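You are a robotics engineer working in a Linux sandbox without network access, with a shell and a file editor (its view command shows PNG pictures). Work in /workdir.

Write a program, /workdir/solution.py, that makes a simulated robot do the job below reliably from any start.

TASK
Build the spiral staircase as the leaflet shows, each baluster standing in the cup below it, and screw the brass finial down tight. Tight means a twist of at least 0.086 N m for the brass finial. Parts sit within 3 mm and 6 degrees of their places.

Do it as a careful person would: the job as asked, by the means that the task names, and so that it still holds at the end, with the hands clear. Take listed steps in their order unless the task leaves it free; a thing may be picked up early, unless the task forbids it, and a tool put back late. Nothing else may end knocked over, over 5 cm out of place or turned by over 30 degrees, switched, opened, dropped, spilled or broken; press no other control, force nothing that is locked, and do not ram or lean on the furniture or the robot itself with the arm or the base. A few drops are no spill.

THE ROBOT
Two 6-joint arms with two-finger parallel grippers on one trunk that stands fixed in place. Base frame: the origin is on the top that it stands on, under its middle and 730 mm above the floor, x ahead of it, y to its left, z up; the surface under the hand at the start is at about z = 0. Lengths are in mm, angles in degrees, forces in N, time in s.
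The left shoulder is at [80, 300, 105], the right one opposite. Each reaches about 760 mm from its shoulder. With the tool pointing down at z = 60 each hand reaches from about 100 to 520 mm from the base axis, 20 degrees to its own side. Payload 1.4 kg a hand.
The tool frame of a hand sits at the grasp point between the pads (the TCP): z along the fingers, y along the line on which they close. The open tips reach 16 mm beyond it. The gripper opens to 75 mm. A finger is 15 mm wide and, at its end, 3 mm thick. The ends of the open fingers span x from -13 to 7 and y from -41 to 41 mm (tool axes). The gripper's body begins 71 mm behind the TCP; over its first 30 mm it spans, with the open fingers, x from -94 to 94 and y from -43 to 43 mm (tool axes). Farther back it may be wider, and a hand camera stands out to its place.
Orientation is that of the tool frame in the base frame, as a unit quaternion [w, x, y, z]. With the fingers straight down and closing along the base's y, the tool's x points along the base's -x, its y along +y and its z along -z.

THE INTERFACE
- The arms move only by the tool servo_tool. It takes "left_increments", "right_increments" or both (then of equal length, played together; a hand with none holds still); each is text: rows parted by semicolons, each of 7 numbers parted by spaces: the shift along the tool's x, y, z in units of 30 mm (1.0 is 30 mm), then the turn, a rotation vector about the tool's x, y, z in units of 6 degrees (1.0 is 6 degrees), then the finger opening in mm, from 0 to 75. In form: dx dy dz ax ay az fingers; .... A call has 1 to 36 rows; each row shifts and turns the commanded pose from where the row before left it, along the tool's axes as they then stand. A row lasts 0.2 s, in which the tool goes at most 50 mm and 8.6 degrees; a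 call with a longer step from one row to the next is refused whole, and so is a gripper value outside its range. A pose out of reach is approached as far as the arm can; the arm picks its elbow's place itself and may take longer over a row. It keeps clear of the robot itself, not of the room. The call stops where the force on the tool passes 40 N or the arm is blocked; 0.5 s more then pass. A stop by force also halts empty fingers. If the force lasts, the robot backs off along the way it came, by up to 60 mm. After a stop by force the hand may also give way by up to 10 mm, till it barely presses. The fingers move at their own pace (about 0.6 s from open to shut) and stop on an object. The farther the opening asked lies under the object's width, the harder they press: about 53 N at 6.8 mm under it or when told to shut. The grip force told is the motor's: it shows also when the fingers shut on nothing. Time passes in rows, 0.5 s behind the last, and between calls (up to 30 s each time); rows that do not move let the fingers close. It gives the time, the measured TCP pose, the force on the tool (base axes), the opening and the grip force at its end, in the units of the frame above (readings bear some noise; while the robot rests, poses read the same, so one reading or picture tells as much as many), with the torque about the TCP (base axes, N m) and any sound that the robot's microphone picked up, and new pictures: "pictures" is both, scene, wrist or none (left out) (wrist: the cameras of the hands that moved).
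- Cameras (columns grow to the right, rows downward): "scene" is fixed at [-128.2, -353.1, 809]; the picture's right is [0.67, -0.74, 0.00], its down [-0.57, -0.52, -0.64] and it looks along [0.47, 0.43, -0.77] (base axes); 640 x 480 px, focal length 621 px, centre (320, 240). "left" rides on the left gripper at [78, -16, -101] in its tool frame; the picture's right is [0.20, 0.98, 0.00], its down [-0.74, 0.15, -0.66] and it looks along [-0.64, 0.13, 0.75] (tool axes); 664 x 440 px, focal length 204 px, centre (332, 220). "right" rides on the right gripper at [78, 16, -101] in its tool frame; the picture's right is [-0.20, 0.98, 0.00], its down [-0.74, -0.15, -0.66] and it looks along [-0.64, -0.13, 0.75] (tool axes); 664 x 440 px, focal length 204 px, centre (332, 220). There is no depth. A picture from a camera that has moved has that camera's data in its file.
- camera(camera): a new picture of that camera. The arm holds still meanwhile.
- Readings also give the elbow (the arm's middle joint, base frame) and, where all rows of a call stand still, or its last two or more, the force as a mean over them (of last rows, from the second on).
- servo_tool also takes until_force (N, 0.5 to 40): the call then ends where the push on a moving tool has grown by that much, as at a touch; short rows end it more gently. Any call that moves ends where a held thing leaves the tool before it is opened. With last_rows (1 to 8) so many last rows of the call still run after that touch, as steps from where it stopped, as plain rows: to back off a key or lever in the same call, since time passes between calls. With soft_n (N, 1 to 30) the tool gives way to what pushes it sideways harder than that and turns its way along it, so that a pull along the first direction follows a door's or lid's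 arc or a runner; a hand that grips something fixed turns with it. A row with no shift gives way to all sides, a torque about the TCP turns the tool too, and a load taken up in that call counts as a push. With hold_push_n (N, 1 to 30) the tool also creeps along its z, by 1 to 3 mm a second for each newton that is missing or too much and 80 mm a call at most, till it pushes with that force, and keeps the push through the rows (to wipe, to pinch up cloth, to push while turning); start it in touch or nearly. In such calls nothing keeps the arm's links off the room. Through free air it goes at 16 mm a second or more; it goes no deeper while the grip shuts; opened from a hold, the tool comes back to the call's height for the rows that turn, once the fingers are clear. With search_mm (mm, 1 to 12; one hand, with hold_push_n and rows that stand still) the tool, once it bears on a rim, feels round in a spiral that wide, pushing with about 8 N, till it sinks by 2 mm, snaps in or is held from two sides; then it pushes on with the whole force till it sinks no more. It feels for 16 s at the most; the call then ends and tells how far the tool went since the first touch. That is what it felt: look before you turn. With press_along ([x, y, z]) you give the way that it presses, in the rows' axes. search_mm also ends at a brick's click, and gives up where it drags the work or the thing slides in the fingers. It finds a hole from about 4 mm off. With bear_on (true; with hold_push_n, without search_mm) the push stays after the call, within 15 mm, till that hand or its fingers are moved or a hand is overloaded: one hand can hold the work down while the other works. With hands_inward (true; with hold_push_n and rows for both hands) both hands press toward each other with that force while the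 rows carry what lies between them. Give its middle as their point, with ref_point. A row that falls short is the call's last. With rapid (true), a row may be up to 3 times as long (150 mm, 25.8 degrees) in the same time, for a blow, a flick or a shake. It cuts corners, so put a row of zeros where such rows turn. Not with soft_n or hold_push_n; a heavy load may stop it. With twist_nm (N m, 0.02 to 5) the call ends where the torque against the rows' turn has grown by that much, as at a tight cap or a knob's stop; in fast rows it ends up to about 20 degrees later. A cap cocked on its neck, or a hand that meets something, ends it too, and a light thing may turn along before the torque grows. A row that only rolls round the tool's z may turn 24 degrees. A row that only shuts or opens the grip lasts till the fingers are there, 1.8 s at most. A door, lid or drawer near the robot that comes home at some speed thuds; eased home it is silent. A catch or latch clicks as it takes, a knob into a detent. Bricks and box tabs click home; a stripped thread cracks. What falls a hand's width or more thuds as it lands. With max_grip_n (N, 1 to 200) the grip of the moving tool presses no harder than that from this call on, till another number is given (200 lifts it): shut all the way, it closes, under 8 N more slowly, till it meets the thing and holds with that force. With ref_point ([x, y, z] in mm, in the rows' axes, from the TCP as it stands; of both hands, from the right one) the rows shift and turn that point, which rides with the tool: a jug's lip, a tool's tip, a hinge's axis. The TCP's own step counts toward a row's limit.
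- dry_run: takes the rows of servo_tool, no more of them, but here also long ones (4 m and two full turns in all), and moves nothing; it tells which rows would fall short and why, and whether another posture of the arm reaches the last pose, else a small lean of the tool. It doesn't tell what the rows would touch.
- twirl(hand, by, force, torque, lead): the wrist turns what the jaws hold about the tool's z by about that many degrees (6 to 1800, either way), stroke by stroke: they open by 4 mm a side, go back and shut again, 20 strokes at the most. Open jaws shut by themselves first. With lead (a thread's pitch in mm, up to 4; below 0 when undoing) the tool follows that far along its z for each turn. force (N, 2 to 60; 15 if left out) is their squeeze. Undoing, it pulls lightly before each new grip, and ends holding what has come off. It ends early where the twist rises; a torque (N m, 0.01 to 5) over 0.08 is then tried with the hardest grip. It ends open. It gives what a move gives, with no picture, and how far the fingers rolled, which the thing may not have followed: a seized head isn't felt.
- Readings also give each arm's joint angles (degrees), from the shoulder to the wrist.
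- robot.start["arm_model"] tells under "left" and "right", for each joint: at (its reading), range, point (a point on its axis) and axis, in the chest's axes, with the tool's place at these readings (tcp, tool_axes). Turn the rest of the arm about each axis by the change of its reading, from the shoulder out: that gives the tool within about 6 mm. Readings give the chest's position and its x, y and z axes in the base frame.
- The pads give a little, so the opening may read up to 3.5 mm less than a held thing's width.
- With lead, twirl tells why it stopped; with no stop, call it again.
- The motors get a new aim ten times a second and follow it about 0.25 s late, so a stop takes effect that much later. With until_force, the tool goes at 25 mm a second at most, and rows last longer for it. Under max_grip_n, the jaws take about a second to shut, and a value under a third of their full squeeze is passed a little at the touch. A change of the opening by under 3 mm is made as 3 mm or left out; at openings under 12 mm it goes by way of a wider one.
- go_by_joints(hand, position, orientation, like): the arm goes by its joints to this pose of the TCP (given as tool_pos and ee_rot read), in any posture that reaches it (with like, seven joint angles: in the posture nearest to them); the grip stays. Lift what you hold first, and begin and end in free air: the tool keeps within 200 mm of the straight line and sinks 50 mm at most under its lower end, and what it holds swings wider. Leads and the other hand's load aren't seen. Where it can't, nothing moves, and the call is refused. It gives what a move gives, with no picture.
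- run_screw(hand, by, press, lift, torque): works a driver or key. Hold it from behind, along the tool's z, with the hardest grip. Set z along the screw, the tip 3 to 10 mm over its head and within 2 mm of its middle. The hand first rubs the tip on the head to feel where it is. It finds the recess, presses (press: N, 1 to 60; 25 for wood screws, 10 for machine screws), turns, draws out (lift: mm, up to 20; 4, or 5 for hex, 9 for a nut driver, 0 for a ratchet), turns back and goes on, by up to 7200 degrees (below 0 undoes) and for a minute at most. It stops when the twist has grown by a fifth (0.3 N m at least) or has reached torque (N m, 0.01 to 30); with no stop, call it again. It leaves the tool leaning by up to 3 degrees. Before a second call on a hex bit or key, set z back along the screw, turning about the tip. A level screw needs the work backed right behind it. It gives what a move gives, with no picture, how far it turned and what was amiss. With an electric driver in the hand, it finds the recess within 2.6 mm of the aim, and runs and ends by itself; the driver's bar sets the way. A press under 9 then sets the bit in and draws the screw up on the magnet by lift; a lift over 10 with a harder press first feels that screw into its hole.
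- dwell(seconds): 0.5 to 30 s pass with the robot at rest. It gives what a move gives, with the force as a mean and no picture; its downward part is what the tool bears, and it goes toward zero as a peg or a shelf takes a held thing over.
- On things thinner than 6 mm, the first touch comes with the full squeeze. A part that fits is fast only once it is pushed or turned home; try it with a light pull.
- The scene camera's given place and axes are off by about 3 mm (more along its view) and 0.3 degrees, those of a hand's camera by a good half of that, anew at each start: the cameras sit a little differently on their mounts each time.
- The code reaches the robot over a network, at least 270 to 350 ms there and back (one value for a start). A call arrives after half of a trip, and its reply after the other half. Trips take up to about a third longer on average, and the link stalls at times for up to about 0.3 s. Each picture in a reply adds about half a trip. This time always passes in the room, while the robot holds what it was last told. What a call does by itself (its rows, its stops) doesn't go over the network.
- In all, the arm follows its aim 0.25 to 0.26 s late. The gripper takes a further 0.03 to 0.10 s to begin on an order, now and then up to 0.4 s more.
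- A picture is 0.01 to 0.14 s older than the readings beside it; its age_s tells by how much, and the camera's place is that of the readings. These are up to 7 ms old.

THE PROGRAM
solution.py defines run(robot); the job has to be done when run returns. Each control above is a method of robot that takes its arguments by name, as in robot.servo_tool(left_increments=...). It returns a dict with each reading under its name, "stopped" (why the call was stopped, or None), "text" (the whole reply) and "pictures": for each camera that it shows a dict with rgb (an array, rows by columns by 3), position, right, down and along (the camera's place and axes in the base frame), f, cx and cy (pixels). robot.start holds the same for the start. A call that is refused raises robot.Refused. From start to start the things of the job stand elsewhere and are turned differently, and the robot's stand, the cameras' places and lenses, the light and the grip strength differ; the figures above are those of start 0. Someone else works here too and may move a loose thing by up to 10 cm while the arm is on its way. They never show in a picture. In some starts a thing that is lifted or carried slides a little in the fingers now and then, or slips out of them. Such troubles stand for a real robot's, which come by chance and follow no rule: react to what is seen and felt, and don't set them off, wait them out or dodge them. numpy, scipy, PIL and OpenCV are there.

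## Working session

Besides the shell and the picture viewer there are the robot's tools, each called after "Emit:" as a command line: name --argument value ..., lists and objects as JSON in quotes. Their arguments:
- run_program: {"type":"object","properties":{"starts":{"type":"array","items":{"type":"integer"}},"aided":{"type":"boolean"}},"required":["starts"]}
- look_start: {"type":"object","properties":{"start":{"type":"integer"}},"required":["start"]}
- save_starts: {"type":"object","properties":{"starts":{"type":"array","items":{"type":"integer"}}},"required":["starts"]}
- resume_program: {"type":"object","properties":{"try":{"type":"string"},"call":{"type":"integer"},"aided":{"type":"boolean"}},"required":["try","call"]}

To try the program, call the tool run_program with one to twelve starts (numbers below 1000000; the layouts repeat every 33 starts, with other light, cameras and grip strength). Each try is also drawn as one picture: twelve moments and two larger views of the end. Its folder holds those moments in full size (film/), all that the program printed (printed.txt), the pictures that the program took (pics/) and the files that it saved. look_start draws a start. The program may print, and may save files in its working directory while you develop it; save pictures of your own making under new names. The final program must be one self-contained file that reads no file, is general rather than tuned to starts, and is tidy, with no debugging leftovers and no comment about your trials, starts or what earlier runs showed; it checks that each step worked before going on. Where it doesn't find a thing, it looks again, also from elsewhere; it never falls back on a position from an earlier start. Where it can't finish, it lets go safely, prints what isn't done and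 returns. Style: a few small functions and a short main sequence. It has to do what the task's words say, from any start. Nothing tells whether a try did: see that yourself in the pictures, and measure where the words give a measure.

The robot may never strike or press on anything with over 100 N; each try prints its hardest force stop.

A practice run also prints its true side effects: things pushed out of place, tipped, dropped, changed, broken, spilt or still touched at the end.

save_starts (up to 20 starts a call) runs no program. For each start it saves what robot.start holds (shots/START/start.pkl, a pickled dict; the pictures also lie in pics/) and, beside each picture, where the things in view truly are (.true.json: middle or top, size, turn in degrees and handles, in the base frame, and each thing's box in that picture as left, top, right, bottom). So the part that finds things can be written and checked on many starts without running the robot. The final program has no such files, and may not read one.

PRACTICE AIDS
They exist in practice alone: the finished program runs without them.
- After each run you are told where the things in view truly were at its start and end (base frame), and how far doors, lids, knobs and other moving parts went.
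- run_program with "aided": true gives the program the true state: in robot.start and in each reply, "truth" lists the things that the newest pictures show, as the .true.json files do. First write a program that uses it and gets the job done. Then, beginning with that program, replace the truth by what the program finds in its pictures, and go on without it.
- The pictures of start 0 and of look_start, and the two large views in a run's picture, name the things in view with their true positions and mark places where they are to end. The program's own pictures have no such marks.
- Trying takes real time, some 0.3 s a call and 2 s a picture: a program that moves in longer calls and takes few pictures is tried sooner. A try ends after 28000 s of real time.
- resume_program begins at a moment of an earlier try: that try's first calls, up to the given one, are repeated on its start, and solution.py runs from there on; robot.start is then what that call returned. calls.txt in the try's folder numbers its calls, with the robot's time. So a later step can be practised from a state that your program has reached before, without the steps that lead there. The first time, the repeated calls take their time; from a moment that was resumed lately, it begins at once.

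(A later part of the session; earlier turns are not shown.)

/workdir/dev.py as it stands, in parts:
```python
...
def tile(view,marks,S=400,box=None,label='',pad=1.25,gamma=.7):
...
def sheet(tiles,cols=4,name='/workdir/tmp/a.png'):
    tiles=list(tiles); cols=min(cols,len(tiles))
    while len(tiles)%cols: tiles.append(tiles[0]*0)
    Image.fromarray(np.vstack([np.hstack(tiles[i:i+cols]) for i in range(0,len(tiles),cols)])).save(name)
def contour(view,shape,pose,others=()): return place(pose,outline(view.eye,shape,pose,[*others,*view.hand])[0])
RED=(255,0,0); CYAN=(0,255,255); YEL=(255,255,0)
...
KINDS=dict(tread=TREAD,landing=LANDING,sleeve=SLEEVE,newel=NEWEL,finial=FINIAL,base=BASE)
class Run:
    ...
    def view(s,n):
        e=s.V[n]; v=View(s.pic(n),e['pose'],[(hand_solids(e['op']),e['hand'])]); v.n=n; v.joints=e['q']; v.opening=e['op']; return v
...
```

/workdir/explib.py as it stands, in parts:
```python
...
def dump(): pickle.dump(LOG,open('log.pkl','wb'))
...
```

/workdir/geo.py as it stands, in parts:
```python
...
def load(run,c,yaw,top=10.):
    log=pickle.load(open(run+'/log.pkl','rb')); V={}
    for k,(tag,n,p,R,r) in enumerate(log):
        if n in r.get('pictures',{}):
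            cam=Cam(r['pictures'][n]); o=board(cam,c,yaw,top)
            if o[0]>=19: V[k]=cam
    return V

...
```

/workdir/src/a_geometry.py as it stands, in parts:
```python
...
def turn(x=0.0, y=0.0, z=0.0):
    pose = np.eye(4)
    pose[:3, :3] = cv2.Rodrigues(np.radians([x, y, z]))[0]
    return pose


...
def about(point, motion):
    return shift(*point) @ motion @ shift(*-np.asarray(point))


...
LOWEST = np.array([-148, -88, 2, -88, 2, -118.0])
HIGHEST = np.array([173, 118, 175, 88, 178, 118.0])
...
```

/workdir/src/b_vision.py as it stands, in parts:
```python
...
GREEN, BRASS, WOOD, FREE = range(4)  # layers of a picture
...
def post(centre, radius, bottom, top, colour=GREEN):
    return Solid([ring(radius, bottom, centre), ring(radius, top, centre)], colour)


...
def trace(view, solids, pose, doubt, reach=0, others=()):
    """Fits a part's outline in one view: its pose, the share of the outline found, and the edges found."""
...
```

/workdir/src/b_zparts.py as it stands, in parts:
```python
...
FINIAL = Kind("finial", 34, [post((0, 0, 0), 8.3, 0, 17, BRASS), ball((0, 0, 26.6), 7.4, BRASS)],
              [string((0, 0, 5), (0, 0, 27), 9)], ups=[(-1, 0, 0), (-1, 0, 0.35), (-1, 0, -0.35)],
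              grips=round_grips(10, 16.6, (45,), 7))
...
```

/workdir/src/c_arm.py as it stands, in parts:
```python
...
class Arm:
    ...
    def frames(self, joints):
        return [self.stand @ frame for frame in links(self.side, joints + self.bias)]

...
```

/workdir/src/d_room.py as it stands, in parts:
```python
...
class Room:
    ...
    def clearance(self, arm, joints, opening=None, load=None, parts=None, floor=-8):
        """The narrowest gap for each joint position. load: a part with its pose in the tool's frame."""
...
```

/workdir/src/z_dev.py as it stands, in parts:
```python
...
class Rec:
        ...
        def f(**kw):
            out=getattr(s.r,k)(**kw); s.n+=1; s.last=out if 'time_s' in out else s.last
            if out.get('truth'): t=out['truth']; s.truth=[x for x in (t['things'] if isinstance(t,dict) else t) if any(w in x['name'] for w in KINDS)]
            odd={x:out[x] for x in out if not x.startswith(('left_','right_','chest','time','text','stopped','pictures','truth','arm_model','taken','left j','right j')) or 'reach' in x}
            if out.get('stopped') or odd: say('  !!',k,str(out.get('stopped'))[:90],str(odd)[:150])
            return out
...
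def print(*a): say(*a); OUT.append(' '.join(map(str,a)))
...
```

```bash
cd /workdir; cat src/b_vision.py | cut -c1-170
```

```text
# ---------------------------------------------------------------- pictures

GREEN, BRASS, WOOD, FREE = range(4)  # layers of a picture


def shades(rgb):
    """For green and for brass, a value that is low on a part and higher beside it."""
    red, green, blue = np.moveaxis(rgb, -1, 0)
    return np.stack([red, 255 * (blue + 4) / (red + green + 8)], -1)


def tints(rgb):
    """The shades, made independent of how bright the light is."""
    values = np.log(shades(rgb) + 8) * np.float32([0.7, 1.3])
    values[..., GREEN] += 1.5 * np.log((rgb[..., 0] + 8) / (rgb[..., 1] + 8))
    return values


class View:
    """A picture together with the pose of the camera that took it."""

    def __init__(self, picture, pose=None, hand=()):
        self.rgb, self.hand = np.ascontiguousarray(picture["rgb"], np.uint8), hand
        self.focal, self.centre = picture["f"], np.array([picture["cx"], picture["cy"]]) - 0.5
        self.pose = camera_pose(picture) if pose is None else pose

    @cached_property
    def marks(self):
        """How much each pixel stands out as green or brass, looks like wood, and is left free by the hand."""
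        red, green, blue = np.moveaxis(np.float32(self.rgb) + 8, -1, 0)
        dark, brass, tinged = (cv2.morphologyEx(blur(image, 0.5), cv2.MORPH_BLACKHAT, np.ones((35, 35)))
                               for image in (*np.moveaxis(tints(np.float32(self.rgb)), -1, 0), np.log(red / green)))
        marks = np.clip(np.dstack([np.minimum(dark / 1.3, tinged / 0.3), brass - 0.4]), 0, 1)
        marks = blur(0.5 * (marks + cv2.dilate(marks, np.ones((3, 3)))), 0.8)
        marks = np.dstack([marks, np.clip(np.log(red / blue), 0, 0.55), np.ones_like(red)])
        for solids, pose in self.hand:
            for solid in solids:
                corners = np.clip(self.project(place(pose, solid.corners)), -9999, 9999).astype(np.int32)
                cv2.fillConvexPoly(marks, cv2.convexHull(corners), (0, 0, 0, 0))
        return np.uint8(255 * marks)

    def marks_at(self, points):
        return sample(self.marks, self.project(points)) / 255

    @property
    def eye(self):
        return self.pose[:3, 3]

    def project(self, points):
        local = (points - self.eye) @ self.pose[:3, :3]
        return local[..., :2] / np.maximum(local[..., 2:], 1e-3) * self.focal + self.centre

    def inside(self, pixels, margin=3):
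        return ((pixels > margin) & (pixels < np.array(self.rgb.shape[1::-1]) - 1 - margin)).all(-1)

    def on_level(self, pixels, level):
        """Where the pixels' rays meet the x-y plane of a pose."""
        rays = np.c_[(pixels - self.centre) / self.focal, np.ones(len(pixels))] @ self.pose[:3, :3].T
        drop = np.minimum(rays @ level[:3, 2], -1e-3)
        return self.eye + rays * ((level[:3, 3] - self.eye) @ level[:3, 2] / drop)[:, None]


def camera_pose(picture):
    u, _, vt = np.linalg.svd(np.array([picture["right"], picture["down"], picture["along"]]).T)
    pose = shift(*picture["position"])
    pose[:3, :3] = u @ vt
    return pose


def sample(image, pixels):
    """Bilinear values of an image at any array of pixels; zero outside."""
    flat = np.clip(pixels.reshape(-1, 2), -9, 9999).astype(np.float32)
    grid = np.resize(flat, (len(flat) // 1000 + 1, 1000, 2))
    values = np.float32(cv2.remap(image, grid, None, cv2.INTER_LINEAR))
    return values.reshape(-1, *image.shape[2:])[:len(flat)].reshape(pixels.shape[:-1] + image.shape[2:])


def blur(image, sigma):
    return cv2.GaussianBlur(image, (0, 0), sigma)


def align(view, pose, points, pixels, normals, prior, doubt, scale, colours=None):
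    """Moves a pose so that its points project onto the lines through the pixels.

    doubt: how far the pose may be from the prior, as (x, y, z, turn x, turn y, turn z).
    An outline may show a little wider or narrower than it is, by a halo for each of its colours."""
    weights, halo = np.diag((0.25 / np.r_[doubt, 0.5, 0.7]) ** 2), np.zeros(2)
    kinds = np.zeros((len(points), 2)) if colours is None else np.eye(2)[colours]
    for _ in range(5):
        world = place(pose, points)
        local = (world - view.eye) @ view.pose[:3, :3]
        miss = ((view.project(world) - pixels) * normals).sum(1) + kinds @ halo
        slope = np.c_[normals, -(normals * local[:, :2]).sum(1) / local[:, 2]] * (view.focal / local[:, 2:])
        slope = slope @ view.pose[:3, :3].T
        slope = np.c_[slope, np.radians(np.cross(world - pose[:3, 3], slope)), kinds]
        trust = slope.T / (1 + (miss / scale) ** 2) ** 2
        away = np.r_[pose[:3, 3] - prior[:3, 3], rotation(pose @ inv(prior)), halo]
        step = -np.linalg.solve(trust @ slope + weights, trust @ miss + weights @ away)
        pose = shift(*step[:3]) @ about(pose[:3, 3], turn(*step[3:6])) @ pose
        halo += step[6:]
    return pose, miss


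# ---------------------------------------------------------------- the tiled base (origin: foot of the pole)

TILE, DECK, POLE = 19.5, 14.0, 204.0


def lattice(half):
    i, j = np.mgrid[-half:half + 1, -half:half + 1].reshape(2, -1)
    return np.c_[i, j, 0 * i] * TILE


def tile_corners(view):
    """Pixels where two red and two white tiles meet."""
    red, grey, blue = cv2.split(np.float32(view.rgb))
    smooth = blur(np.log(grey + 10), 1.2)
    xx, yy, xy = (cv2.Sobel(smooth, cv2.CV_32F, *order) for order in ((2, 0), (0, 2), (1, 1)))
    saddle = xy ** 2 - xx * yy
    peaks = (saddle == cv2.dilate(saddle, np.ones((5, 5)))) & (saddle > 0.006)
    redness = blur((red - 2 * grey + blue) / (red + grey + blue + 20), 1)
    colourful = cv2.morphologyEx(redness, cv2.MORPH_GRADIENT, np.ones((9, 9))) > 0.022
    pixels = np.argwhere(peaks & colourful)[:, ::-1].astype(np.float32)
    pixels = pixels[view.inside(pixels, 5)]
    if not len(pixels):
        return pixels
    pixels = cv2.cornerSubPix(grey, pixels.reshape(-1, 1, 2).copy(), (3, 3), (-1, -1), (3, 30, 0.01)).reshape(-1, 2)
    angles = np.arange(16) * np.pi / 8
    ring = sample(smooth, pixels[:, None] + 3 * np.c_[np.cos(angles), np.sin(angles)])
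    symmetric = (ring[:, :8] - ring[:, 8:]).std(1) < 0.6 * ring.std(1)
    return pixels[symmetric & (sample(saddle, pixels) > 0.6 * ring.var(1))]


def match_tiles(view, corners, pose, grid, radii):
    """Fits a pose to the tile corners, spreading from its origin; also tells which grid points agree."""
    prior, agree = pose, np.zeros(len(grid), bool)
    for radius, scale in radii:
        gaps = norm(place(inv(pose), view.on_level(corners, pose))[None] - grid[:, None], axis=2)
        near = (gaps.min(1) < 0.3 * TILE) & (norm(grid, axis=1) < radius * TILE)
        if near.sum() < 4:
            break
        pose, miss = align(view, pose, grid[near].repeat(2, 0), corners[gaps.argmin(1)[near]].repeat(2, 0),
                           np.tile(np.eye(2), (near.sum(), 1)), prior, [8, 8, 8, 2, 2, 2], scale)
        agree[:] = False
        agree[near] = norm(miss.reshape(-1, 2), axis=1) < 0.5
    return pose, agree


def track_base(view, expected):
    """The base's pose as a view shows it near where it is expected, and how many corners agree."""
    corners = tile_corners(view)
    if len(corners) < 4:
        return expected, 0
    pose, agree = match_tiles(view, corners, expected, lattice(3), [(5, 4), (5, 1.5), (5, 0.6), (5, 0.4)])
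    return pose, agree.sum()


def tile_edges(view, expected):
    """The tiles near where they are expected, in the form in which `trace` gives edges; or None."""
    pose, count = track_base(view, expected)
    points, normals = lattice(2).repeat(4, 0), np.tile([[1, 0], [0, 1], [-1, 0], [0, -1]], (25, 1))
    return (points, view.project(place(pose, points)), normals, GREEN) if count >= 10 else None


def find_base(view):
    """The base's pose, up to a half turn, where a view shows all four of its sides; else None."""
    corners = tile_corners(view)
    ground = view.on_level(corners, shift(z=DECK))
    offsets = ground[None] - ground[:, None]
    neighbours = abs(norm(offsets, axis=2) - TILE) < 3.5
    for seed in sorted(np.flatnonzero(neighbours.sum(1) == 4), key=lambda i: norm(ground[i] - view.eye))[:9:2]:
        yaw = np.degrees(np.angle(np.exp(4j * np.radians(bearing(offsets[seed, neighbours[seed]].T))).sum())) / 4
        pose, agree = match_tiles(view, corners, shift(*ground[seed]) @ turn(z=yaw), lattice(6),
                                  [(1.5, 4), (2.5, 2), (3.5, 1.5), (5, 1), (9, 1), (9, 0.5)])
        counts = np.lib.stride_tricks.sliding_window_view(agree.reshape(13, 13), (7, 7)).sum((2, 3)).ravel()
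        second, best = np.argsort(counts)[-2:]
        if counts[best] >= max(22, counts[second] + 1):
            pose = pose @ shift(*lattice(3)[best])
            even, odd = (sample(view.rgb, view.project(place(pose, lattice(3)[::2] + [5, side, 0])))[:, 1]
                         for side in (5, -5))
            return track_base(view, pose @ turn(z=90 * (np.median(even - odd) < 0)))[0]
    return None


# ---------------------------------------------------------------- solids and their outlines

class Solid:
    """The convex hull of some points. Without a colour it only hides what lies behind it."""

    def __init__(self, points, colour=None):
        hull = ConvexHull(np.vstack([np.reshape(group, (-1, 3)) for group in points]))
        self.colour, self.facets, self.corners = colour, hull.equations, hull.points[hull.vertices]
        self.planes = np.unique(hull.equations.round(5), axis=0)
        self.pairs = np.c_[np.arange(len(hull.simplices)).repeat(3), hull.neighbors.ravel()]
        self.edges = hull.points[hull.simplices[:, [[1, 2], [0, 2], [0, 1]]].reshape(-1, 2)]

    def outline(self, eye):
        """Points along the silhouette seen from eye, and their outward normals."""
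        facing = self.facets @ np.append(eye, 1) > 0
        starts, ends = np.moveaxis(self.edges[facing[self.pairs[:, 0]] & ~facing[self.pairs[:, 1]]], 1, 0)
        normals = unit(np.cross(ends - starts, starts - eye))
        normals *= np.sign(((starts - self.corners.mean(0)) * normals).sum(1))[:, None]
        lengths = norm(np.cross(ends - starts, unit(starts - eye)), axis=1)
        total = np.cumsum(lengths)
        marks = np.arange(0.7, total[-1], np.clip(norm(eye) / 100, 1.5, 2.5)) if len(total) else total
        edge = np.searchsorted(total, marks)
        return ends[edge] + (starts - ends)[edge] * ((total[edge] - marks) / lengths[edge])[:, None], normals[edge]

    def hides(self, eye, points, margin):
        """Which points lie behind the solid or, if it is dark green, in front of it too."""
        rate = (points - eye) @ self.planes[:, :3].T
        time = (margin - self.planes @ np.append(eye, 1)) / np.where(abs(rate) < 1e-9, 1e-9, rate)
        enter, leave = np.where(rate < 0, time, 0).max(1), np.where(rate >= 0, time, 9).min(1)
        return (enter < leave) & ((enter < 1) | (self.colour == GREEN))


def ring(radius, z, centre=(0, 0, 0)):
    count = 24 if radius > 4 else 12
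    return np.array([polar(radius * (1 + 3.3 / count ** 2), 360 * i / count, z) for i in range(count)]) + centre


def post(centre, radius, bottom, top, colour=GREEN):
    return Solid([ring(radius, bottom, centre), ring(radius, top, centre)], colour)


def bar(start, end, radius):
    way = np.subtract(end, start)
    frame = shift(*start) @ turn(z=bearing(way)) @ turn(y=np.degrees(np.arccos(unit(way)[2])))
    return Solid(place(frame, [ring(radius, 0), ring(radius, norm(way))]), GREEN)


def ball(centre, radius, colour):
    heights = np.sin(np.radians(np.arange(-80, 81, 20)))
    return Solid([ring(radius * np.sqrt(1 - h * h), radius * h, centre) for h in heights], colour)


def box(xs, ys, zs, colour=None, pose=np.eye(4)):
    return Solid(place(pose, [(x, y, z) for x in xs for y in ys for z in zs]), colour)


def outline(eye, solids, pose, others=()):
    """The visible silhouette of a part in its own frame: points, normals and colours."""
    local, rows = place(inv(pose), eye), []
    for index, solid in enumerate(solids):
        if solid.colour is not None:
            points, normals = solid.outline(local)
            rows.append(np.c_[points, normals, np.full((len(points), 2), (solid.colour, index))])
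    rows = np.vstack(rows)
    for index, solid in enumerate(solids):
        rows = rows[~solid.hides(local, rows[:, :3], -0.2 if solid.colour is None else 0.7) | (rows[:, 7] == index)]
    for other_solids, other_pose in others:
        for solid in other_solids:
            rows = rows[~solid.hides(place(inv(other_pose), eye), place(inv(other_pose) @ pose, rows[:, :3]), 1.5)]
    return rows[:, :3], rows[:, 3:6], rows[:, 6].astype(int)


def image_normals(view, pose, points, normals):
    """Where outline points show in the picture, and the outward direction there."""
    world, normals = place(pose, points), normals @ pose[:3, :3].T
    return view.project(world), unit(normals @ view.pose[:3, :2])


def edge_support(view, pixels, outward, colours):
    """How well the picture turns from the part's colour to another across each outline point."""
    inner, outer = (tints(sample(view.rgb, pixels + side * outward)) for side in (-1.1, 1.1))
    rise = np.where(colours == GREEN, outer[..., 0] - inner[..., 0], outer[..., 1] - inner[..., 1])
    return np.clip(rise / 0.4, -0.5, 1) * view.inside(pixels)


def slide(view, pose, points, normals, colours, reach, doubt):
    """Shifts a pose across the line of sight, by up to reach mm, and turns it to where its outline fits best."""
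    middle = place(pose, points.mean(0))
    sight, arms = middle - view.eye, place(pose, points) - middle
    across, outward = unit(np.cross(sight, view.pose[:3, 1])), image_normals(view, pose, points, normals)[1]
    steps = np.arange(-1, 1.001, 1 / np.ceil(reach * view.focal / (sight @ view.pose[:3, 2]) / 1.2)) * reach
    moves = np.stack(np.meshgrid(steps, steps), -1).reshape(-1, 2) @ [across, unit(np.cross(sight, across))]
    moves, dice = np.c_[moves, 0 * moves], np.random.default_rng(0)
    for size in (1, 0.7, 0.5, 0.3, 0):
        moved = middle + arms + moves[:, None, :3] + np.cross(np.radians(moves[:, None, 3:]), arms)
        support = edge_support(view, view.project(moved), outward, colours).mean(1)
        best = moves[np.argsort(0.04 * ((moves / np.r_[[reach] * 3, doubt[3:]] / [1, 1, 1, 3, 3, 3]) ** 2).sum(1) - support)[:12]]
        moves = np.vstack([best, best.repeat(30, 0) + dice.normal(0, size, (360, 6)) * np.r_[0.8, 0.8, 0.8, doubt[3:]]])
    return shift(*best[0, :3]) @ about(middle, turn(*best[0, 3:])) @ pose


def find_edges(view, pixels, outward, colours, reach):
    """For each outline point, the nearest step from dark to bright along its normal."""
    steps = np.arange(-reach - 0.75, reach + 0.76, 0.25)
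    line = pixels[:, None] + outward[:, None] * steps[:, None]
    tangent = outward[:, None, ::-1] * [1, -1]
    profile = sum(shades(sample(view.rgb, line + tangent * aside)) for aside in (-0.7, 0, 0.7)) / 3
    profile = profile[np.arange(len(pixels)), :, colours]
    rise = profile[:, 6:] - profile[:, :-6]
    contrast, steps = rise / (profile[:, 6:] + profile[:, :-6] + 12), steps[3:-3]
    peak = np.argmax(np.minimum(contrast, 0.15 + 0.4 * contrast) * np.exp(-0.5 * (steps / reach) ** 2), 1)
    weight = np.where(abs(steps - steps[peak][:, None]) < 1.1, np.maximum(rise, 0) ** 3, 0)
    found = pixels + outward * (weight @ steps / (weight.sum(1) + 1e-6))[:, None]
    return found, (contrast[np.arange(len(pixels)), peak] > 0.08) & view.inside(pixels, reach + 1)


def trace(view, solids, pose, doubt, reach=0, others=()):
    """Fits a part's outline in one view: its pose, the share of the outline found, and the edges found."""
    prior, others = pose, [*others, *view.hand]
    for stage, search in enumerate((3, 2.5, 2, 1.5, 1.5, 1.2)):
        if stage % 2 == 0:
            points, normals, colours = outline(view.eye, solids, pose, others)
            if view.inside(view.project(place(pose, points))).sum() < 8:
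                return prior, 0.0, None
        if stage == 0 and reach:
            pose = slide(view, pose, points, normals, colours, reach, doubt)
        pixels, outward = image_normals(view, pose, points, normals)
        found, used = find_edges(view, pixels, outward, colours, search)
        edges = points[used], found[used], outward[used], colours[used]
        pose, miss = align(view, pose, *edges[:3], prior, doubt, 0.6 * search, edges[3])
    share = (abs(miss) < 0.5).sum() / max(view.inside(pixels).sum(), 0.6 * len(points))
    return pose, share, [column[abs(miss) < 1] for column in edges]


def fuse(sightings, poses, doubts, camera_doubt=(2.5, 2.5, 2.5, 0.3, 0.3, 0.3), stacked=1):
    """Poses that agree best with (view, number of the pose, edges) sightings. The first view sets the frame.

    Of the first `stacked` poses, each rides on the one before it."""
    views = list(dict.fromkeys(view for view, _, _ in sightings))
    spread = np.r_[np.ravel(doubts), np.tile(camera_doubt, len(views) - 1), np.tile([0.5, 0.7], len(sightings))]

    def moved(pose, by):
        return pose @ shift(*by[:3]) @ turn(*by[3:])

    def placed(steps):
        result = [moved(pose, by) for pose, by in zip(poses, steps.reshape(-1, 6))]
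        for i in range(1, stacked):
            result[i] = result[i - 1] @ inv(poses[i - 1]) @ result[i]
        return result

    def misses(x):
        steps, turns, halos = np.split(x * spread, [6 * len(poses), -2 * len(sightings)])
        errors = [np.eye(4), *(moved(view.pose, by) @ inv(view.pose) for view, by in zip(views[1:], turns.reshape(-1, 6)))]
        now = placed(steps)
        found = [((view.project(place(errors[views.index(view)] @ now[i], points)) - pixels) * normals).sum(1) + halo[colours]
                 for (view, i, (points, pixels, normals, colours)), halo in zip(sightings, halos.reshape(-1, 2))]
        return np.r_[np.arcsinh(np.concatenate(found) / 0.4) * 0.6, x]

    return placed((least_squares(misses, 0 * spread, method="lm", max_nfev=12 * len(spread)).x * spread)[:6 * len(poses)])
```

```bash
cd /workdir; cat dev.py | cut -c1-200; cat tmp/lb.sh; ls runs | tail -20; tmp/lb.sh 029_start26 575 640 190
```

```text
import sys,glob,pickle,json,time
from PIL import Image
for _f in sorted(glob.glob('/workdir/src/[a-y]_*.py')): exec(compile(open(_f).read(),_f,'exec'))
np.set_printoptions(precision=2,suppress=True,linewidth=180)
def truth(s): 
    return json.load(open(f'/workdir/shots/{s}/pics/000_scene.true.json'))['things']
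def tile(view,marks,S=400,box=None,label='',pad=1.25,gamma=.7):
    "marks: list of (world points or pixels, colour)"
    U=[(view.project(m) if m.shape[-1]==3 else m,c) for m,c in marks]
    if box is None:
        u=U[0][0]; lo,hi=np.clip(u.min(0),0,None),np.minimum(u.max(0),view.rgb.shape[1::-1]); w=max((hi-lo).max(),10)*pad+6; o=(lo+hi)/2-w/2
    else: o=np.array(box[:2],float); w=box[2]
    z=S/w
    im=cv2.warpAffine(np.float32(view.rgb),np.array([[z,0,-o[0]*z],[0,z,-o[1]*z]]),(S,S),flags=cv2.INTER_CUBIC)/255.
    im=np.ascontiguousarray((np.clip(im/max(np.percentile(im,99),.1),0,1)**gamma*255).astype('uint8'))
    for u,c in U:
        if c is not None:
            for p in np.clip((u-o)*z,-99,9999): cv2.circle(im,(int(round(p[0])),int(round(p[1]))),1,c,-1)
    if view.focal<300: im=np.ascontiguousarray(im[::-1,::-1])
    cv2.putText(im,str(label),(4,14),0,.5,(0,0,255),1); return im
def sheet(tiles,cols=4,name='/workdir/tmp/a.png'):
    tiles=list(tiles); cols=min(cols,len(tiles))
    while len(tiles)%cols: tiles.append(tiles[0]*0)
    Image.fromarray(np.vstack([np.hstack(tiles[i:i+cols]) for i in range(0,len(tiles),cols)])).save(name)
def contour(view,shape,pose,others=()): return place(pose,outline(view.eye,shape,pose,[*others,*view.hand])[0])
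RED=(255,0,0); CYAN=(0,255,255); YEL=(255,255,0)
def logs(run):
    L=pickle.load(open(glob.glob('/workdir/runs/%s*'%run)[0]+'/log.pkl','rb'))
    for e in L:
        if 'pic' in e: e['view']=View(e['pic'],e['pose'],[(hand_solids(e['op']),e['hand'])] if 'hand' in e else ())
    return L
def ortho(view,x0=-100,x1=750,y0=-400,y1=850,res=1.,z=0):
    X,Y=np.meshgrid(np.arange(x1,x0,-res),np.arange(y1,y0,-res),indexing='ij'); P=np.dstack([X,Y,0*X+z]); u=view.project(P)
    im=sample(view.rgb,u); im[((P-view.eye)@view.pose[:3,2]<10)]=0; im=np.ascontiguousarray(im.astype('uint8'))
    for x in range(int(np.ceil(x0/100))*100,x1,100): cv2.line(im,(0,int((x1-x)/res)),(9999,int((x1-x)/res)),(0,255,255),1); cv2.putText(im,str(x),(2,int((x1-x)/res)-2),0,.4,(255,0,0),1)
    for y in range(int(np.ceil(y0/100))*100,y1,100): cv2.line(im,(int((y1-y)/res),0),(int((y1-y)/res),9999),(0,255,255),1); cv2.putText(im,str(y),(int((y1-y)/res)+2,12),0,.4,(255,0,0),1)
    return im
def views(s):
    E,tb=pickle.load(open('/workdir/tmp/views_%d.pkl'%s,'rb'))
    for e in E: e['view']=View(e['pic'],e['pose'],[(hand_solids(round(e['op'])),e['hand'])] if 'hand' in e else ())
    return E,tb
KINDS=dict(tread=TREAD,landing=LANDING,sleeve=SLEEVE,newel=NEWEL,finial=FINIAL,base=BASE)
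class Run:
    "a run of the dev build: its log and pictures"
    def __init__(s,name):
        s.dir=glob.glob('/workdir/runs/%s'%name)[0]; s.L=pickle.load(open(s.dir+'/log.pkl','rb')); s.V={e['n']:e for e in s.L if e['tag']=='view'}; s.T=[e for e in s.L if e['tag']=='trace']; s.files=d
    def pic(s,n):
        f=s.files[n]; assert f.endswith(n[1]); p=json.load(open(f+'.json')); p['rgb']=np.array(Image.open(f+'.png').convert('RGB')); return p
    def view(s,n):
        e=s.V[n]; v=View(s.pic(n),e['pose'],[(hand_solids(e['op']),e['hand'])]); v.n=n; v.joints=e['q']; v.opening=e['op']; return v
    def room(s,n=None):
        e=[e for e in s.L if e['tag']=='state' and (n is None or e['n']>=n)][0]; S=pickle.loads(e['blob']); part=lambda p:p and Part(KINDS[p[0]],p[1],p[2]); room=Room.__new__(Room); room.dice=np.rando
        for d in S['arms']:
            a=Arm.__new__(Arm); a.__dict__.update(d); a.load=part(d['load']); a.grasp=d.get('grasp',a.load and a.load.pose); a.hold=a.load and a.load.kind.grips[d['hold']]; arms.append(a)
        room.left,room.right=room.arms=tuple(arms); room.loose=[part(p) for p in S['loose']]; room.built=[part(p) for p in S['built']]; room.walls=S['walls']; room.mast=S['mast']; room.n=e['n']; retur
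    def views(s,room,lo=0,hi=None):
        out=[]
        for n in s.V:
            if lo<=n[0]<=(room.n if hi is None else hi): v=s.view(n); v.arm=room.arms[n[1]=='right']; out.append(v.arm.place_view(v))
        return out
    def show(s,calls,S=320,cols=4,pad=1.5):
        out=[]
        for n in [n for n in s.V if n[0] in calls]:
            v=s.view(n); T=[e for e in s.T if e['n']==n][-3:]; M=[]
            for e in T:
                v.pose=e['vpose']; so=[post((0,0,0),2.7,-e['len'],0,BRASS)] if e['kind']=='rod' else KINDS[e['kind']].solids
                M+=[(contour(v,so,e['fit']),RED),(contour(v,so,e['prior'])[::3],CYAN)]
            out.append(tile(v,[(np.vstack([m for m,_ in M]),None),*M],S,label='%d%s %s'%(n[0],n[1][0],' '.join('%.2f'%e['share'] for e in T)),pad=pad) if M else tile(v,[],S,box=(0,-112,664),label=n))
        sheet(out,cols)
#!/bin/sh
# lb.sh RUN fromcall tocall [width]
awk -v a=$2 -v b=$3 '$1+0>=a && $1+0<=b && $1 ~ /^[0-9]+$/' runs/$1/log.txt | grep -v -E 'refit|steady right|STEP' | sed 's/ T\[[^]]*109\].*$//; s/  */ /g; s/\[ /[/g; s/ \]/]/g; s/^ *\([0-9]*\) [0-9]*/\1/; s/ base.*//' | cut -c1-${4:-140}
027_start14
027_start25
027_start3
027_start7
028_start0
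028_start14
028_start25
028_start26
028_start3
028_start7
029_start0
029_start10
029_start14
029_start18
029_start25
029_start26
029_start3
029_start7
030_start18
031_start18
589 took hand[2.7 -0.5 -3.2][1.8 2.3 -0.2] w16.6 Lf0.63
589 thread -15.0
594 Trouble: the pole is not where it should be.
594 steady left
595 steady right
596 relocate 
626 Trouble: the
626 steady left
627 steady right
628 relocate 
```

```bash
cd /workdir; cat > tmp/s1.py <<'E'
import sys; sys.path.insert(0,'/workdir')
from dev import *
out=[]
for run,lo,hi in (('029_start26',590,594),('029_start3',612,623),('029_start7',364,370),('029_start18',384,389)):
    R=Run(run)
    ns=[n for n in R.V if lo<=n[0]<=hi][-1:]
    for n in ns:
        v=R.view(n); T=[e for e in R.T if e['n']==n]; M=[]
        for e in T:
            v.pose=e['vpose']; so=[post((0,0,0),2.7,-e['len'],0,BRASS)] if e['kind']=='rod' else KINDS[e['kind']].solids
            M+=[(contour(v,so,e['fit']),RED),(contour(v,so,e['prior'])[::3],CYAN)]
        out.append(tile(v,[(np.vstack([m for m,_ in M]),None),*M],320,label='%s %d %s'%(run[-2:],n[0],' '.join('%.2f'%e['share'] for e in T)),pad=1.8))
        out.append(tile(v,[],320,box=(0,-112,664)))
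sheet(out,4)
E
python tmp/s1.py
```

```text
(no output)
```

View /workdir/tmp/a.png

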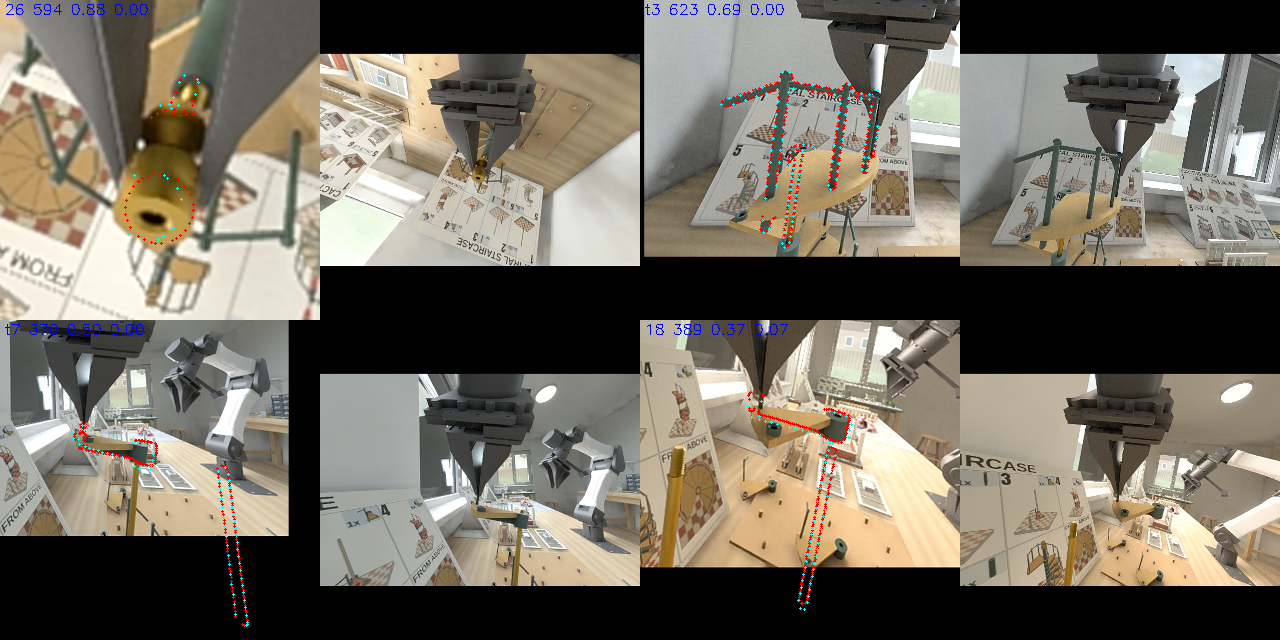

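```bash
cd /workdir; echo ---7; awk '$1+0>=335 && $1+0<=470' runs/029_start7/log.txt | grep -v -E 'steady right|STEP' | sed 's/  */ /g; s/\[ /[/g; s/ \]/]/g' | cut -c1-210
```

```text
---7
 337 896 refit True tread [387.3 144.3 101.1] y95 T[387 144 101] y95 t2 lag[0.1 -0.5 2.] Lt0.79
 341 906 took hand[1.4 -0.9 -1.][0.9 -0.1 -0.9] w2.9 Lt0.65
 341 906 lower [398.1 114. 65.] ..
 360 944 sight [-0.1 0.2 55.8] a60.6 hand[1.6 -11.2 -1.1][0.8 0.5 9.] w3.0 lag[12.1 -1.1 -3.5] Lt0.69 Lt0.60 base [395.8 112.6] T[396 115 109] y-91 t0
 362 950 Trouble: the left arm cannot reach a pose.
 362 950 steady left
 363 951 steady right
 364 953 thread 60.0
 370 974 Trouble: the pole is not where it should be.
 370 974 steady left
 371 976 steady right
 372 977 relocate 
 400 1054 Trouble: the base is nowhere to be seen.
 400 1054 steady left
 401 1056 steady right
 402 1058 relocate 
 429 1128 Trouble: the base is nowhere to be seen.
 429 1128 steady left
 430 1130 steady right
 431 1131 relocate 
 451 1187 !! servo_tool stopped in row 5 (left hand): the held thing left the tool; the commanded pose is now the {'heard': 'thud'}
 455 1201 Trouble: the tread has slipped from the left hand.
 455 1201 steady left
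 459 1208 refit False tread [233.1 333. 245.8] y95 T[226 298 41] y-70 t2 lag[-0.2 0.2 -0.9] Lt0.50 Lr0.00 Lt0.15
 459 1208 steady right
```

```bash
cd /workdir; echo ---18; awk '$1+0>=350 && $1+0<=470' runs/029_start18/log.txt | grep -v -E 'steady right|STEP' | sed 's/  */ /g; s/\[ /[/g; s/ \]/]/g' | cut -c1-210
```

```text
---18
 366 1006 sight [0.2 0.2 58.2] a7.7 hand[2.2 -11.6 0.3][2.4 -2.4 -3.5] w2.8 lag[16. 2.1 -3.8] Lt0.44 Lt0.85 base [399. 128.3] T[398 126 109] y-5 t0
 371 1019 sight [-1.7 13.5 60.1] a19.6 hand[7.2 -10.5 4.1][0.4 -1.7 4.] w3.1 lag[13.3 2.4 -4.] Lt0.49 Lt0.70 base [399.2 126.8] T[398 126 109] y-5 t0
 376 1032 sight [0.8 13.1 48.5] a12.2 hand[6.9 -9.6 4.7][-0.4 -1.5 4.] w3.1 lag[18.2 3. -12.4] Lt0.39 Lt0.80 base [396.1 128.] T[398 126 109] y-4 t0
 381 1047 Trouble: the tread sticks on the pole.
 381 1047 steady left
 382 1048 steady right
 383 1050 thread 25.0
 389 1071 Trouble: the pole is not where it should be.
 389 1071 steady left
 390 1073 steady right
 391 1074 relocate 
 409 1126 set_aside left
 409 1126 Trouble: there is no place for the tread.
 409 1126 steady left
 410 1131 steady right
 411 1132 set_aside left
 411 1132 Trouble: there is no place for the tread.
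 411 1132 steady left
 412 1137 steady right
```

```bash
cd /workdir; tmp/lb.sh 029_start18 318 366 150; echo; tmp/lb.sh 029_start7 295 341 150; python - <<'E'
import sys; sys.path.insert(0,'/workdir')
from dev import *
out=[]
for run,ns in (('029_start7',(360,)),('029_start18',(366,371,376))):
    R=Run(run)
    for n in [n for n in R.V if n[0] in ns]:
        v=R.view(n); out.append(tile(v,[],480,box=(130,0,400),label=n))
sheet(out[:2],2)
E
```

```text
322 took hand[1.3 0.3 0.2][0.2 -0.6 0.] w3.1 Lt0.94
322 lower [403.2 124.4 48.] ..
332 lags -1 1 2 2 0 1 2 1 3 way [[8.0, 192.0], [7.0, 105.0]]
332 set_home 105.0
333 sight [-0. -0. 8.7] a103.2 hand[1.3 0.8 0.4][-1.1 -0.5 -0.3] w3.1 lag[-0.1 -0.2 1.5] Lt0.82 Lt0.98
337 accept False [-0. -0.2 0.8] [-1.8 0.5 105.1] tread [398.1 156.4 84.5] y88 T[397 153 84] y88 t2 Lt0.89 Lt0.97
337 take left tread@[404. 126. 49.] b-80/50 7.0
349 took hand[1.2 -1.7 -2.4][2. -1.9 1.4] w3.1 Lt0.64
349 lower [403.9 125.5 48.] ..
366 sight [0.2 0.2 58.2] a7.7 hand[2.2 -11.6 0.3][2.4 -2.4 -3.5] w2.8 lag[16. 2.1 -3.8] Lt0.44 Lt0.85

304 took hand[0.6 -1.6 1.1][-0.4 0.1 -0.4] w3.0 Lt0.69
304 thread 170.0
307 sight [-2. -2.4 163.7] a170.4 hand[1.1 -0.1 0.9][2.7 -0.8 0.] w3.0 lag[-0.9 0.9 -0.8] Lt0.73 Lr0.95
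310 sight [0.7 -0.2 159.] a169.8 hand[1. 0.2 1.][2.6 -0.8 -0.2] w3.0 lag[0.5 0.4 0.6] Lt0.73 Lr0.97
312 sight [1.3 2.5 142.6] a170.2 hand[1. -0.1 0.8][2.6 -0.9 -0.1] w3.0 lag[0.7 -1. -1.7] Lt0.75 Lr1.01
312 lower [396.8 114.2 65.] ..
323 lags -3 0 -1 -1 -1 -1 -1 -0 1 0 way [[142.0, 170.0], [7.0, 170.0]]
323 set_home 170.0
324 sight [-0.2 0.1 6.7] a169.8 hand[0.9 -0.1 0.5][3.1 -0.7 -0.2] w3.0 lag[0.3 0.9 0.2] Lt0.74 Lt0.95
328 accept False [0. -0.1 0.4] [-2.2 -0.6 169.5] tread [388.7 144.1 100.8] y95 T[387 144 101] y95 t2 Lt0.81 Lt0.95
328 take left tread@[398. 114. 65.] b-65/50 7.0
341 took hand[1.4 -0.9 -1.][0.9 -0.1 -0.9] w2.9 Lt0.65
341 lower [398.1 114. 65.] ..
```

View /workdir/tmp/a.png

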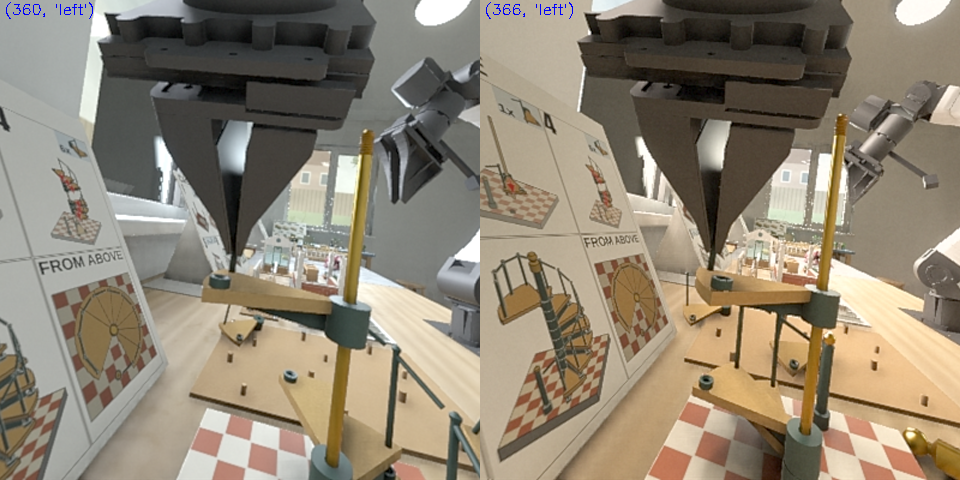

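```bash
cd /workdir; python - <<'E'
import sys; sys.path.insert(0,'/workdir')
from dev import *
print(LOWEST,HIGHEST)
for run,lo,hi in (('029_start7',336,362),('029_start18',346,381)):
    R=Run(run)
    for e in R.L:
        if e['tag']=='rest' and lo<=e['n']<=hi: print(e['n'],e['aim'].round(),(e['q']-e['aim']).round(1),e['lag'].round(1))
    room=R.room(lo+3); a=room.left
    e=[e for e in R.L if e['tag']=='rest' and lo<=e['n']<=(360 if '7' in run[-2:] else 366)][-1]
    F=a.frames(e['q']); print([f[:3,3].round() for f in F], room.walls[1][0], room.clearance(a,e['aim'],opening=3),room.clearance(a,e['q'],opening=3))
E
sed -n 352,361p runs/029_start7/calls.txt | cut -c1-200; ls runs/029_start7/ | head -20
```

```text
[-148.  -88.    2.  -88.    2. -118.] [173. 118. 175.  88. 178. 118.]
336 [ 38.  -3. 117.  39. 135.  57.] [ 0.1 -0.3 -0.   0.   0.1  0.3] [ 0.1 -0.5  2. ]
338 [ 37.  -2. 118.  36. 135.  57.] [-0.1 -0.  -0.2  0.2  0.   0.4] [0.5 0.1 1.1]
340 [ 37.  -3. 117.  37. 135.  57.] [-0.1  0.3  0.1 -0.1 -0.4 -0. ] [-0.2 -0.6 -2.5]
359 [ 14.  18.  80.  61.  43. -66.] [-0.1  0.8 -0.1 -2.8  0.4 -0.7] [12.1 -1.1 -3.5]
361 [ 13.  26.  68.  76.  40. -81.] [ 0.1  0.3  0.1 -2.9  1.3  0.2] [11.1  0.3 -3.6]
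[array([ 90., 298., 107.]), array([173., 275., 357.]), array([417., 216., 374.]), array([453., 109., 166.])] (-1, 0, 0.22, np.float64(529.079883955893)) [18.2] [22.55]
346 [ 29.  -9. 132.  12. 117.  26.] [-0.   0.2 -0.3  0.2 -0.2  0. ] [ 0.3 -0.4 -0.3]
348 [ 29. -10. 131.  14. 117.  26.] [ 0.2  0.3  0.6  0.2 -0.3 -0.3] [-3.7 -0.  -6.4]
365 [ 10.  21.  80.  65.  42. -72.] [-0.1  0.7 -0.1 -3.5  1.5 -0.9] [16.   2.1 -3.8]
367 [  8.  18.  86.  60.  42. -67.] [-0.2  0.6 -0.4 -2.3  1.4 -0.8] [12.6  3.4 -2.2]
370 [  8.  18.  86.  60.  42. -67.] [-0.   0.6  0.  -3.   1.6 -0.8] [13.3  2.4 -4. ]
372 [ 10.  21.  80.  68.  43. -77.] [-0.7  0.  -0.5 -3.9  0.9  0.6] [18.3  4.1  3. ]
375 [ 10.  21.  80.  68.  43. -77.] [-0.3  1.7  0.1 -4.   1.5 -0.8] [ 18.2   3.  -12.4]
377 [ 10.  21.  80.  68.  43. -76.] [-0.6  1.3  0.1 -3.1  2.6 -0.7] [ 16.1   8.3 -11.7]
381 [ 11.  28.  72.  77.  43. -86.] [-0.   0.6  0.3 -3.6  1.7 -0.3] [14.3  1.9 -7.1]
[array([ 86., 303., 102.]), array([180., 286., 348.]), array([428., 246., 360.]), array([458., 141., 150.])] (-1, 0, 0.22, np.float64(527.9624998839765)) [17.81] [25.93]
352 928.5 s servo_tool
353 930.3 s servo_tool
354 932.1 s servo_tool
355 933.9 s servo_tool
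356 935.7 s servo_tool
357 937.5 s servo_tool
358 939.3 s servo_tool
359 943.7 s servo_tool
360 944.0 s camera
361 948.3 s servo_tool
calls.txt
film
film.png
log.pkl
log.txt
pics
printed.txt
solution.py
```

```bash
cd /workdir; python - <<'E'
import sys; sys.path.insert(0,'/workdir')
from dev import *
for run,lo,hi in (('029_start7',333,362),('029_start18',346,368)):
    R=Run(run)
    for e in R.L:
        if e['tag']=='rest' and lo<=e['n']<=hi: print(e['n'],e['aim'].round(),'q-sent',(e['q']-e['sent']).round(1),'droop',(e['aim']-e['sent']).round(1))
# sag statistics
E=[]
for d in glob.glob('runs/02[6-9]_start*'):
    try: L=pickle.load(open(d+'/log.pkl','rb'))
    except Exception: continue
    E+=[(e['aim'],e['q']-e['sent'],e['load'],d) for e in L if e['tag']=='rest' and e['arm']=='left']
print(len(E)); Q=np.array([e[0] for e in E]); D=np.array([e[1] for e in E]); print(D.mean(0),D.std(0),np.percentile(D,[1,99],axis=0))
pickle.dump(E,open('tmp/sag.pkl','wb'))
E
sed -n 1,143p src/a_geometry.py | grep -n -A32 'def links' | cut -c1-160
```

```text
333 [ 39.  -4. 111.  47. 135.  60.] q-sent [ 0.   0.3  0.4  0.1  0.  -0.1] droop [0. 0. 0. 0. 0. 0.]
335 [ 38.  -3. 117.  39. 135.  57.] q-sent [ 0.   0.2  0.5 -0.1  0.  -0.3] droop [0. 0. 0. 0. 0. 0.]
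336 [ 38.  -3. 117.  39. 135.  57.] q-sent [ 0.1 -0.2  0.3 -0.   0.2  0.1] droop [ 0.   0.1  0.3 -0.1  0.  -0.2]
338 [ 37.  -2. 118.  36. 135.  57.] q-sent [-0.1  0.1  0.1  0.2  0.   0.2] droop [ 0.   0.1  0.3 -0.1  0.  -0.2]
340 [ 37.  -3. 117.  37. 135.  57.] q-sent [-0.1  0.5  0.4 -0.2 -0.3 -0.2] droop [ 0.   0.1  0.3 -0.1  0.  -0.2]
359 [ 14.  18.  80.  61.  43. -66.] q-sent [-0.1  1.   0.3 -2.8  0.5 -0.9] droop [ 0.   0.1  0.3 -0.1  0.  -0.2]
361 [ 13.  26.  68.  76.  40. -81.] q-sent [ 0.1  0.5  0.4 -2.9  1.3  0. ] droop [ 0.   0.1  0.3 -0.1  0.  -0.2]
346 [ 29.  -9. 132.  12. 117.  26.] q-sent [-0.   0.2 -0.3  0.2 -0.2  0. ] droop [0. 0. 0. 0. 0. 0.]
348 [ 29. -10. 131.  14. 117.  26.] q-sent [ 0.2  0.3  0.6  0.2 -0.3 -0.3] droop [0. 0. 0. 0. 0. 0.]
365 [ 10.  21.  80.  65.  42. -72.] q-sent [-0.1  0.7 -0.1 -3.5  1.5 -0.9] droop [0. 0. 0. 0. 0. 0.]
367 [  8.  18.  86.  60.  42. -67.] q-sent [-0.2  0.6 -0.4 -2.3  1.4 -0.8] droop [0. 0. 0. 0. 0. 0.]
3618
[-0.01  0.07  0.18  0.07  0.07 -0.02] [0.14 0.33 0.28 0.47 0.3  0.23] [[-0.46 -0.94 -0.55 -0.64 -0.52 -0.67]
 [ 0.29  0.85  0.93  1.98  0.83  0.57]]
104:def links(side, joints):
105-    """Frames of shoulder, elbow, forearm's end and tool; side is 1 for the left arm, -1 for the right."""
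106-    q = np.moveaxis(np.asarray(joints, float), -1, 0)
107-    shoulder = shift(60, 300 * side, 105) @ joint_turns(2, -side * q[0]) @ shift(x=20)
108-    elbow = shoulder @ joint_turns(1, q[1]) @ shift(z=264)
109-    forearm = elbow @ joint_turns(1, q[2] - 90) @ shift(245, 0, 60)
110-    wrist = forearm @ joint_turns(1, q[3] - 90) @ shift(z=-74) @ joint_turns(0, side * (q[4] - 90))
111-    return shoulder, elbow, forearm, wrist @ joint_turns(2, side * q[5]) @ DOWN @ shift(*WRIST_TO_TCP)
112-
113-
114-def forward(side, joints):
115-    return links(side, joints)[-1]
116-
117-
118-def inverse(side, poses):
119-    """Joint angles for tool poses; very large where a pose is out of reach."""
120-    poses = np.asarray(poses)
121-    wrist = poses[..., :3, 3] - poses[..., :3, :3] @ WRIST_TO_TCP - [60, 300 * side, 105]
122-    azimuth = np.degrees(np.arctan2(wrist[..., 1], wrist[..., 0]))
123-    local = joint_turns(2, -azimuth) @ poses @ DOWN
124-    pitch = np.arctan2(local[..., 0, 2], local[..., 2, 2])
125-    swing = np.arcsin(np.clip(-local[..., 1, 2], -1, 1))
126-    roll = np.arctan2(local[..., 1, 0], local[..., 1, 1])
127-    x = np.hypot(wrist[..., 0], wrist[..., 1]) - 20 + 74 * np.sin(pitch)
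128-    z = wrist[..., 2] + 74 * np.cos(pitch)
129-    forearm = np.hypot(245, 60)
130-    cos = (x * x + z * z - 264 ** 2 - forearm ** 2) / (2 * 264 * forearm)
131-    bend = np.arccos(np.clip(cos, -1, 1))
132-    q2 = np.degrees(np.arctan2(x, z) - np.arctan2(forearm * np.sin(bend), 264 + forearm * cos))
133-    q3 = np.degrees(bend + np.arctan2(60, 245))
134-    joints = np.stack([-side * azimuth, q2, q3, np.degrees(pitch) + 180 - q2 - q3,
135-                       90 + side * np.degrees(swing), side * np.degrees(roll)], -1)
136-    return np.where(np.abs(cos)[..., None] < 0.985, joints, 999.0)
```

```bash
cd /workdir; awk '$1+0>=560 && $1+0<=590' runs/029_start26/log.txt | sed 's/  */ /g' | cut -c1-150; python - <<'E'
import sys; sys.path.insert(0,'/workdir')
from dev import *
R=Run('029_start26'); out=[]
F=about((0,0,17),turn(x=180))
for e in [e for e in R.T if e['kind']=='finial' and e['n'][0]>560][:4]:
    v=R.view(e['n']); v.pose=e['vpose']
    for p in (e['fit'],e['fit']@F):
        q,s,_=trace(v,FINIAL.solids,p,[3,3,1.5,2,2,3],5)
        out.append(tile(v,[(contour(v,FINIAL.solids,q),RED)],300,label='%d %.2f'%(e['n'][0],s),pad=1.6))
sheet(out,4)
E
```

```text
 562 1523 sight [-0.1 -0.5 55.1] a-30.0 hand[ 0.7 -0.2 -1. ][ 0.7 -1.3 0.5] w11.2 lag[-1.2 0.5 -1.3] Ls1.00 Ll0.84 base [312.7 113.2] T[304 113 109] y
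 569 1539 lags 1 8 0 2 4 2 5 way [[57.0, -30.0], [7.0, -30.0]]
 569 1539 set_home -30.0
 570 1539 sight [-0.1 -0.2 7.5] a-31.1 hand[ 2.5 0.1 -0.8][ 0.4 -2. 0.3] w11.2 lag[-1.8 0.9 0.4] Ls0.93 Ll0.88 base [312.6 113.1] T[304 113 109] y-167
 574 1551 accept True [-0. -0.1 -2.8] [ 0.6 0. -30.2] sleeve [311.8 114.2 175.7] y-32 T[304 113 179] y-100 t1 Ls0.97 Ll0.87
 574 1551 STEP 11 finial cpu 90 mem 180
 574 1551 take left finial@[243. 367. 4.] ~b-180/-75 45
 578 1560 refit True finial [224.8 366.5 8.8] y174 T[221 364 9] y67 t93 lag[-0.5 -0.6 -0.4] Lf0.55
 580 1565 refit True finial [224.2 368.5 9.3] y170 T[221 364 9] y67 t93 lag[-0.2 -0.1 0. ] Lf0.65
 582 1569 refit True finial [223.4 368.8 8.8] y171 T[221 364 9] y67 t93 lag[-0.9 0.1 -0.9] Lf0.57
 589 1592 took hand[ 2.7 -0.5 -3.2][ 1.8 2.3 -0.2] w16.6 Lf0.63
 589 1592 STEP 11 finial cpu 90 mem 180
 589 1592 thread -15.0
```

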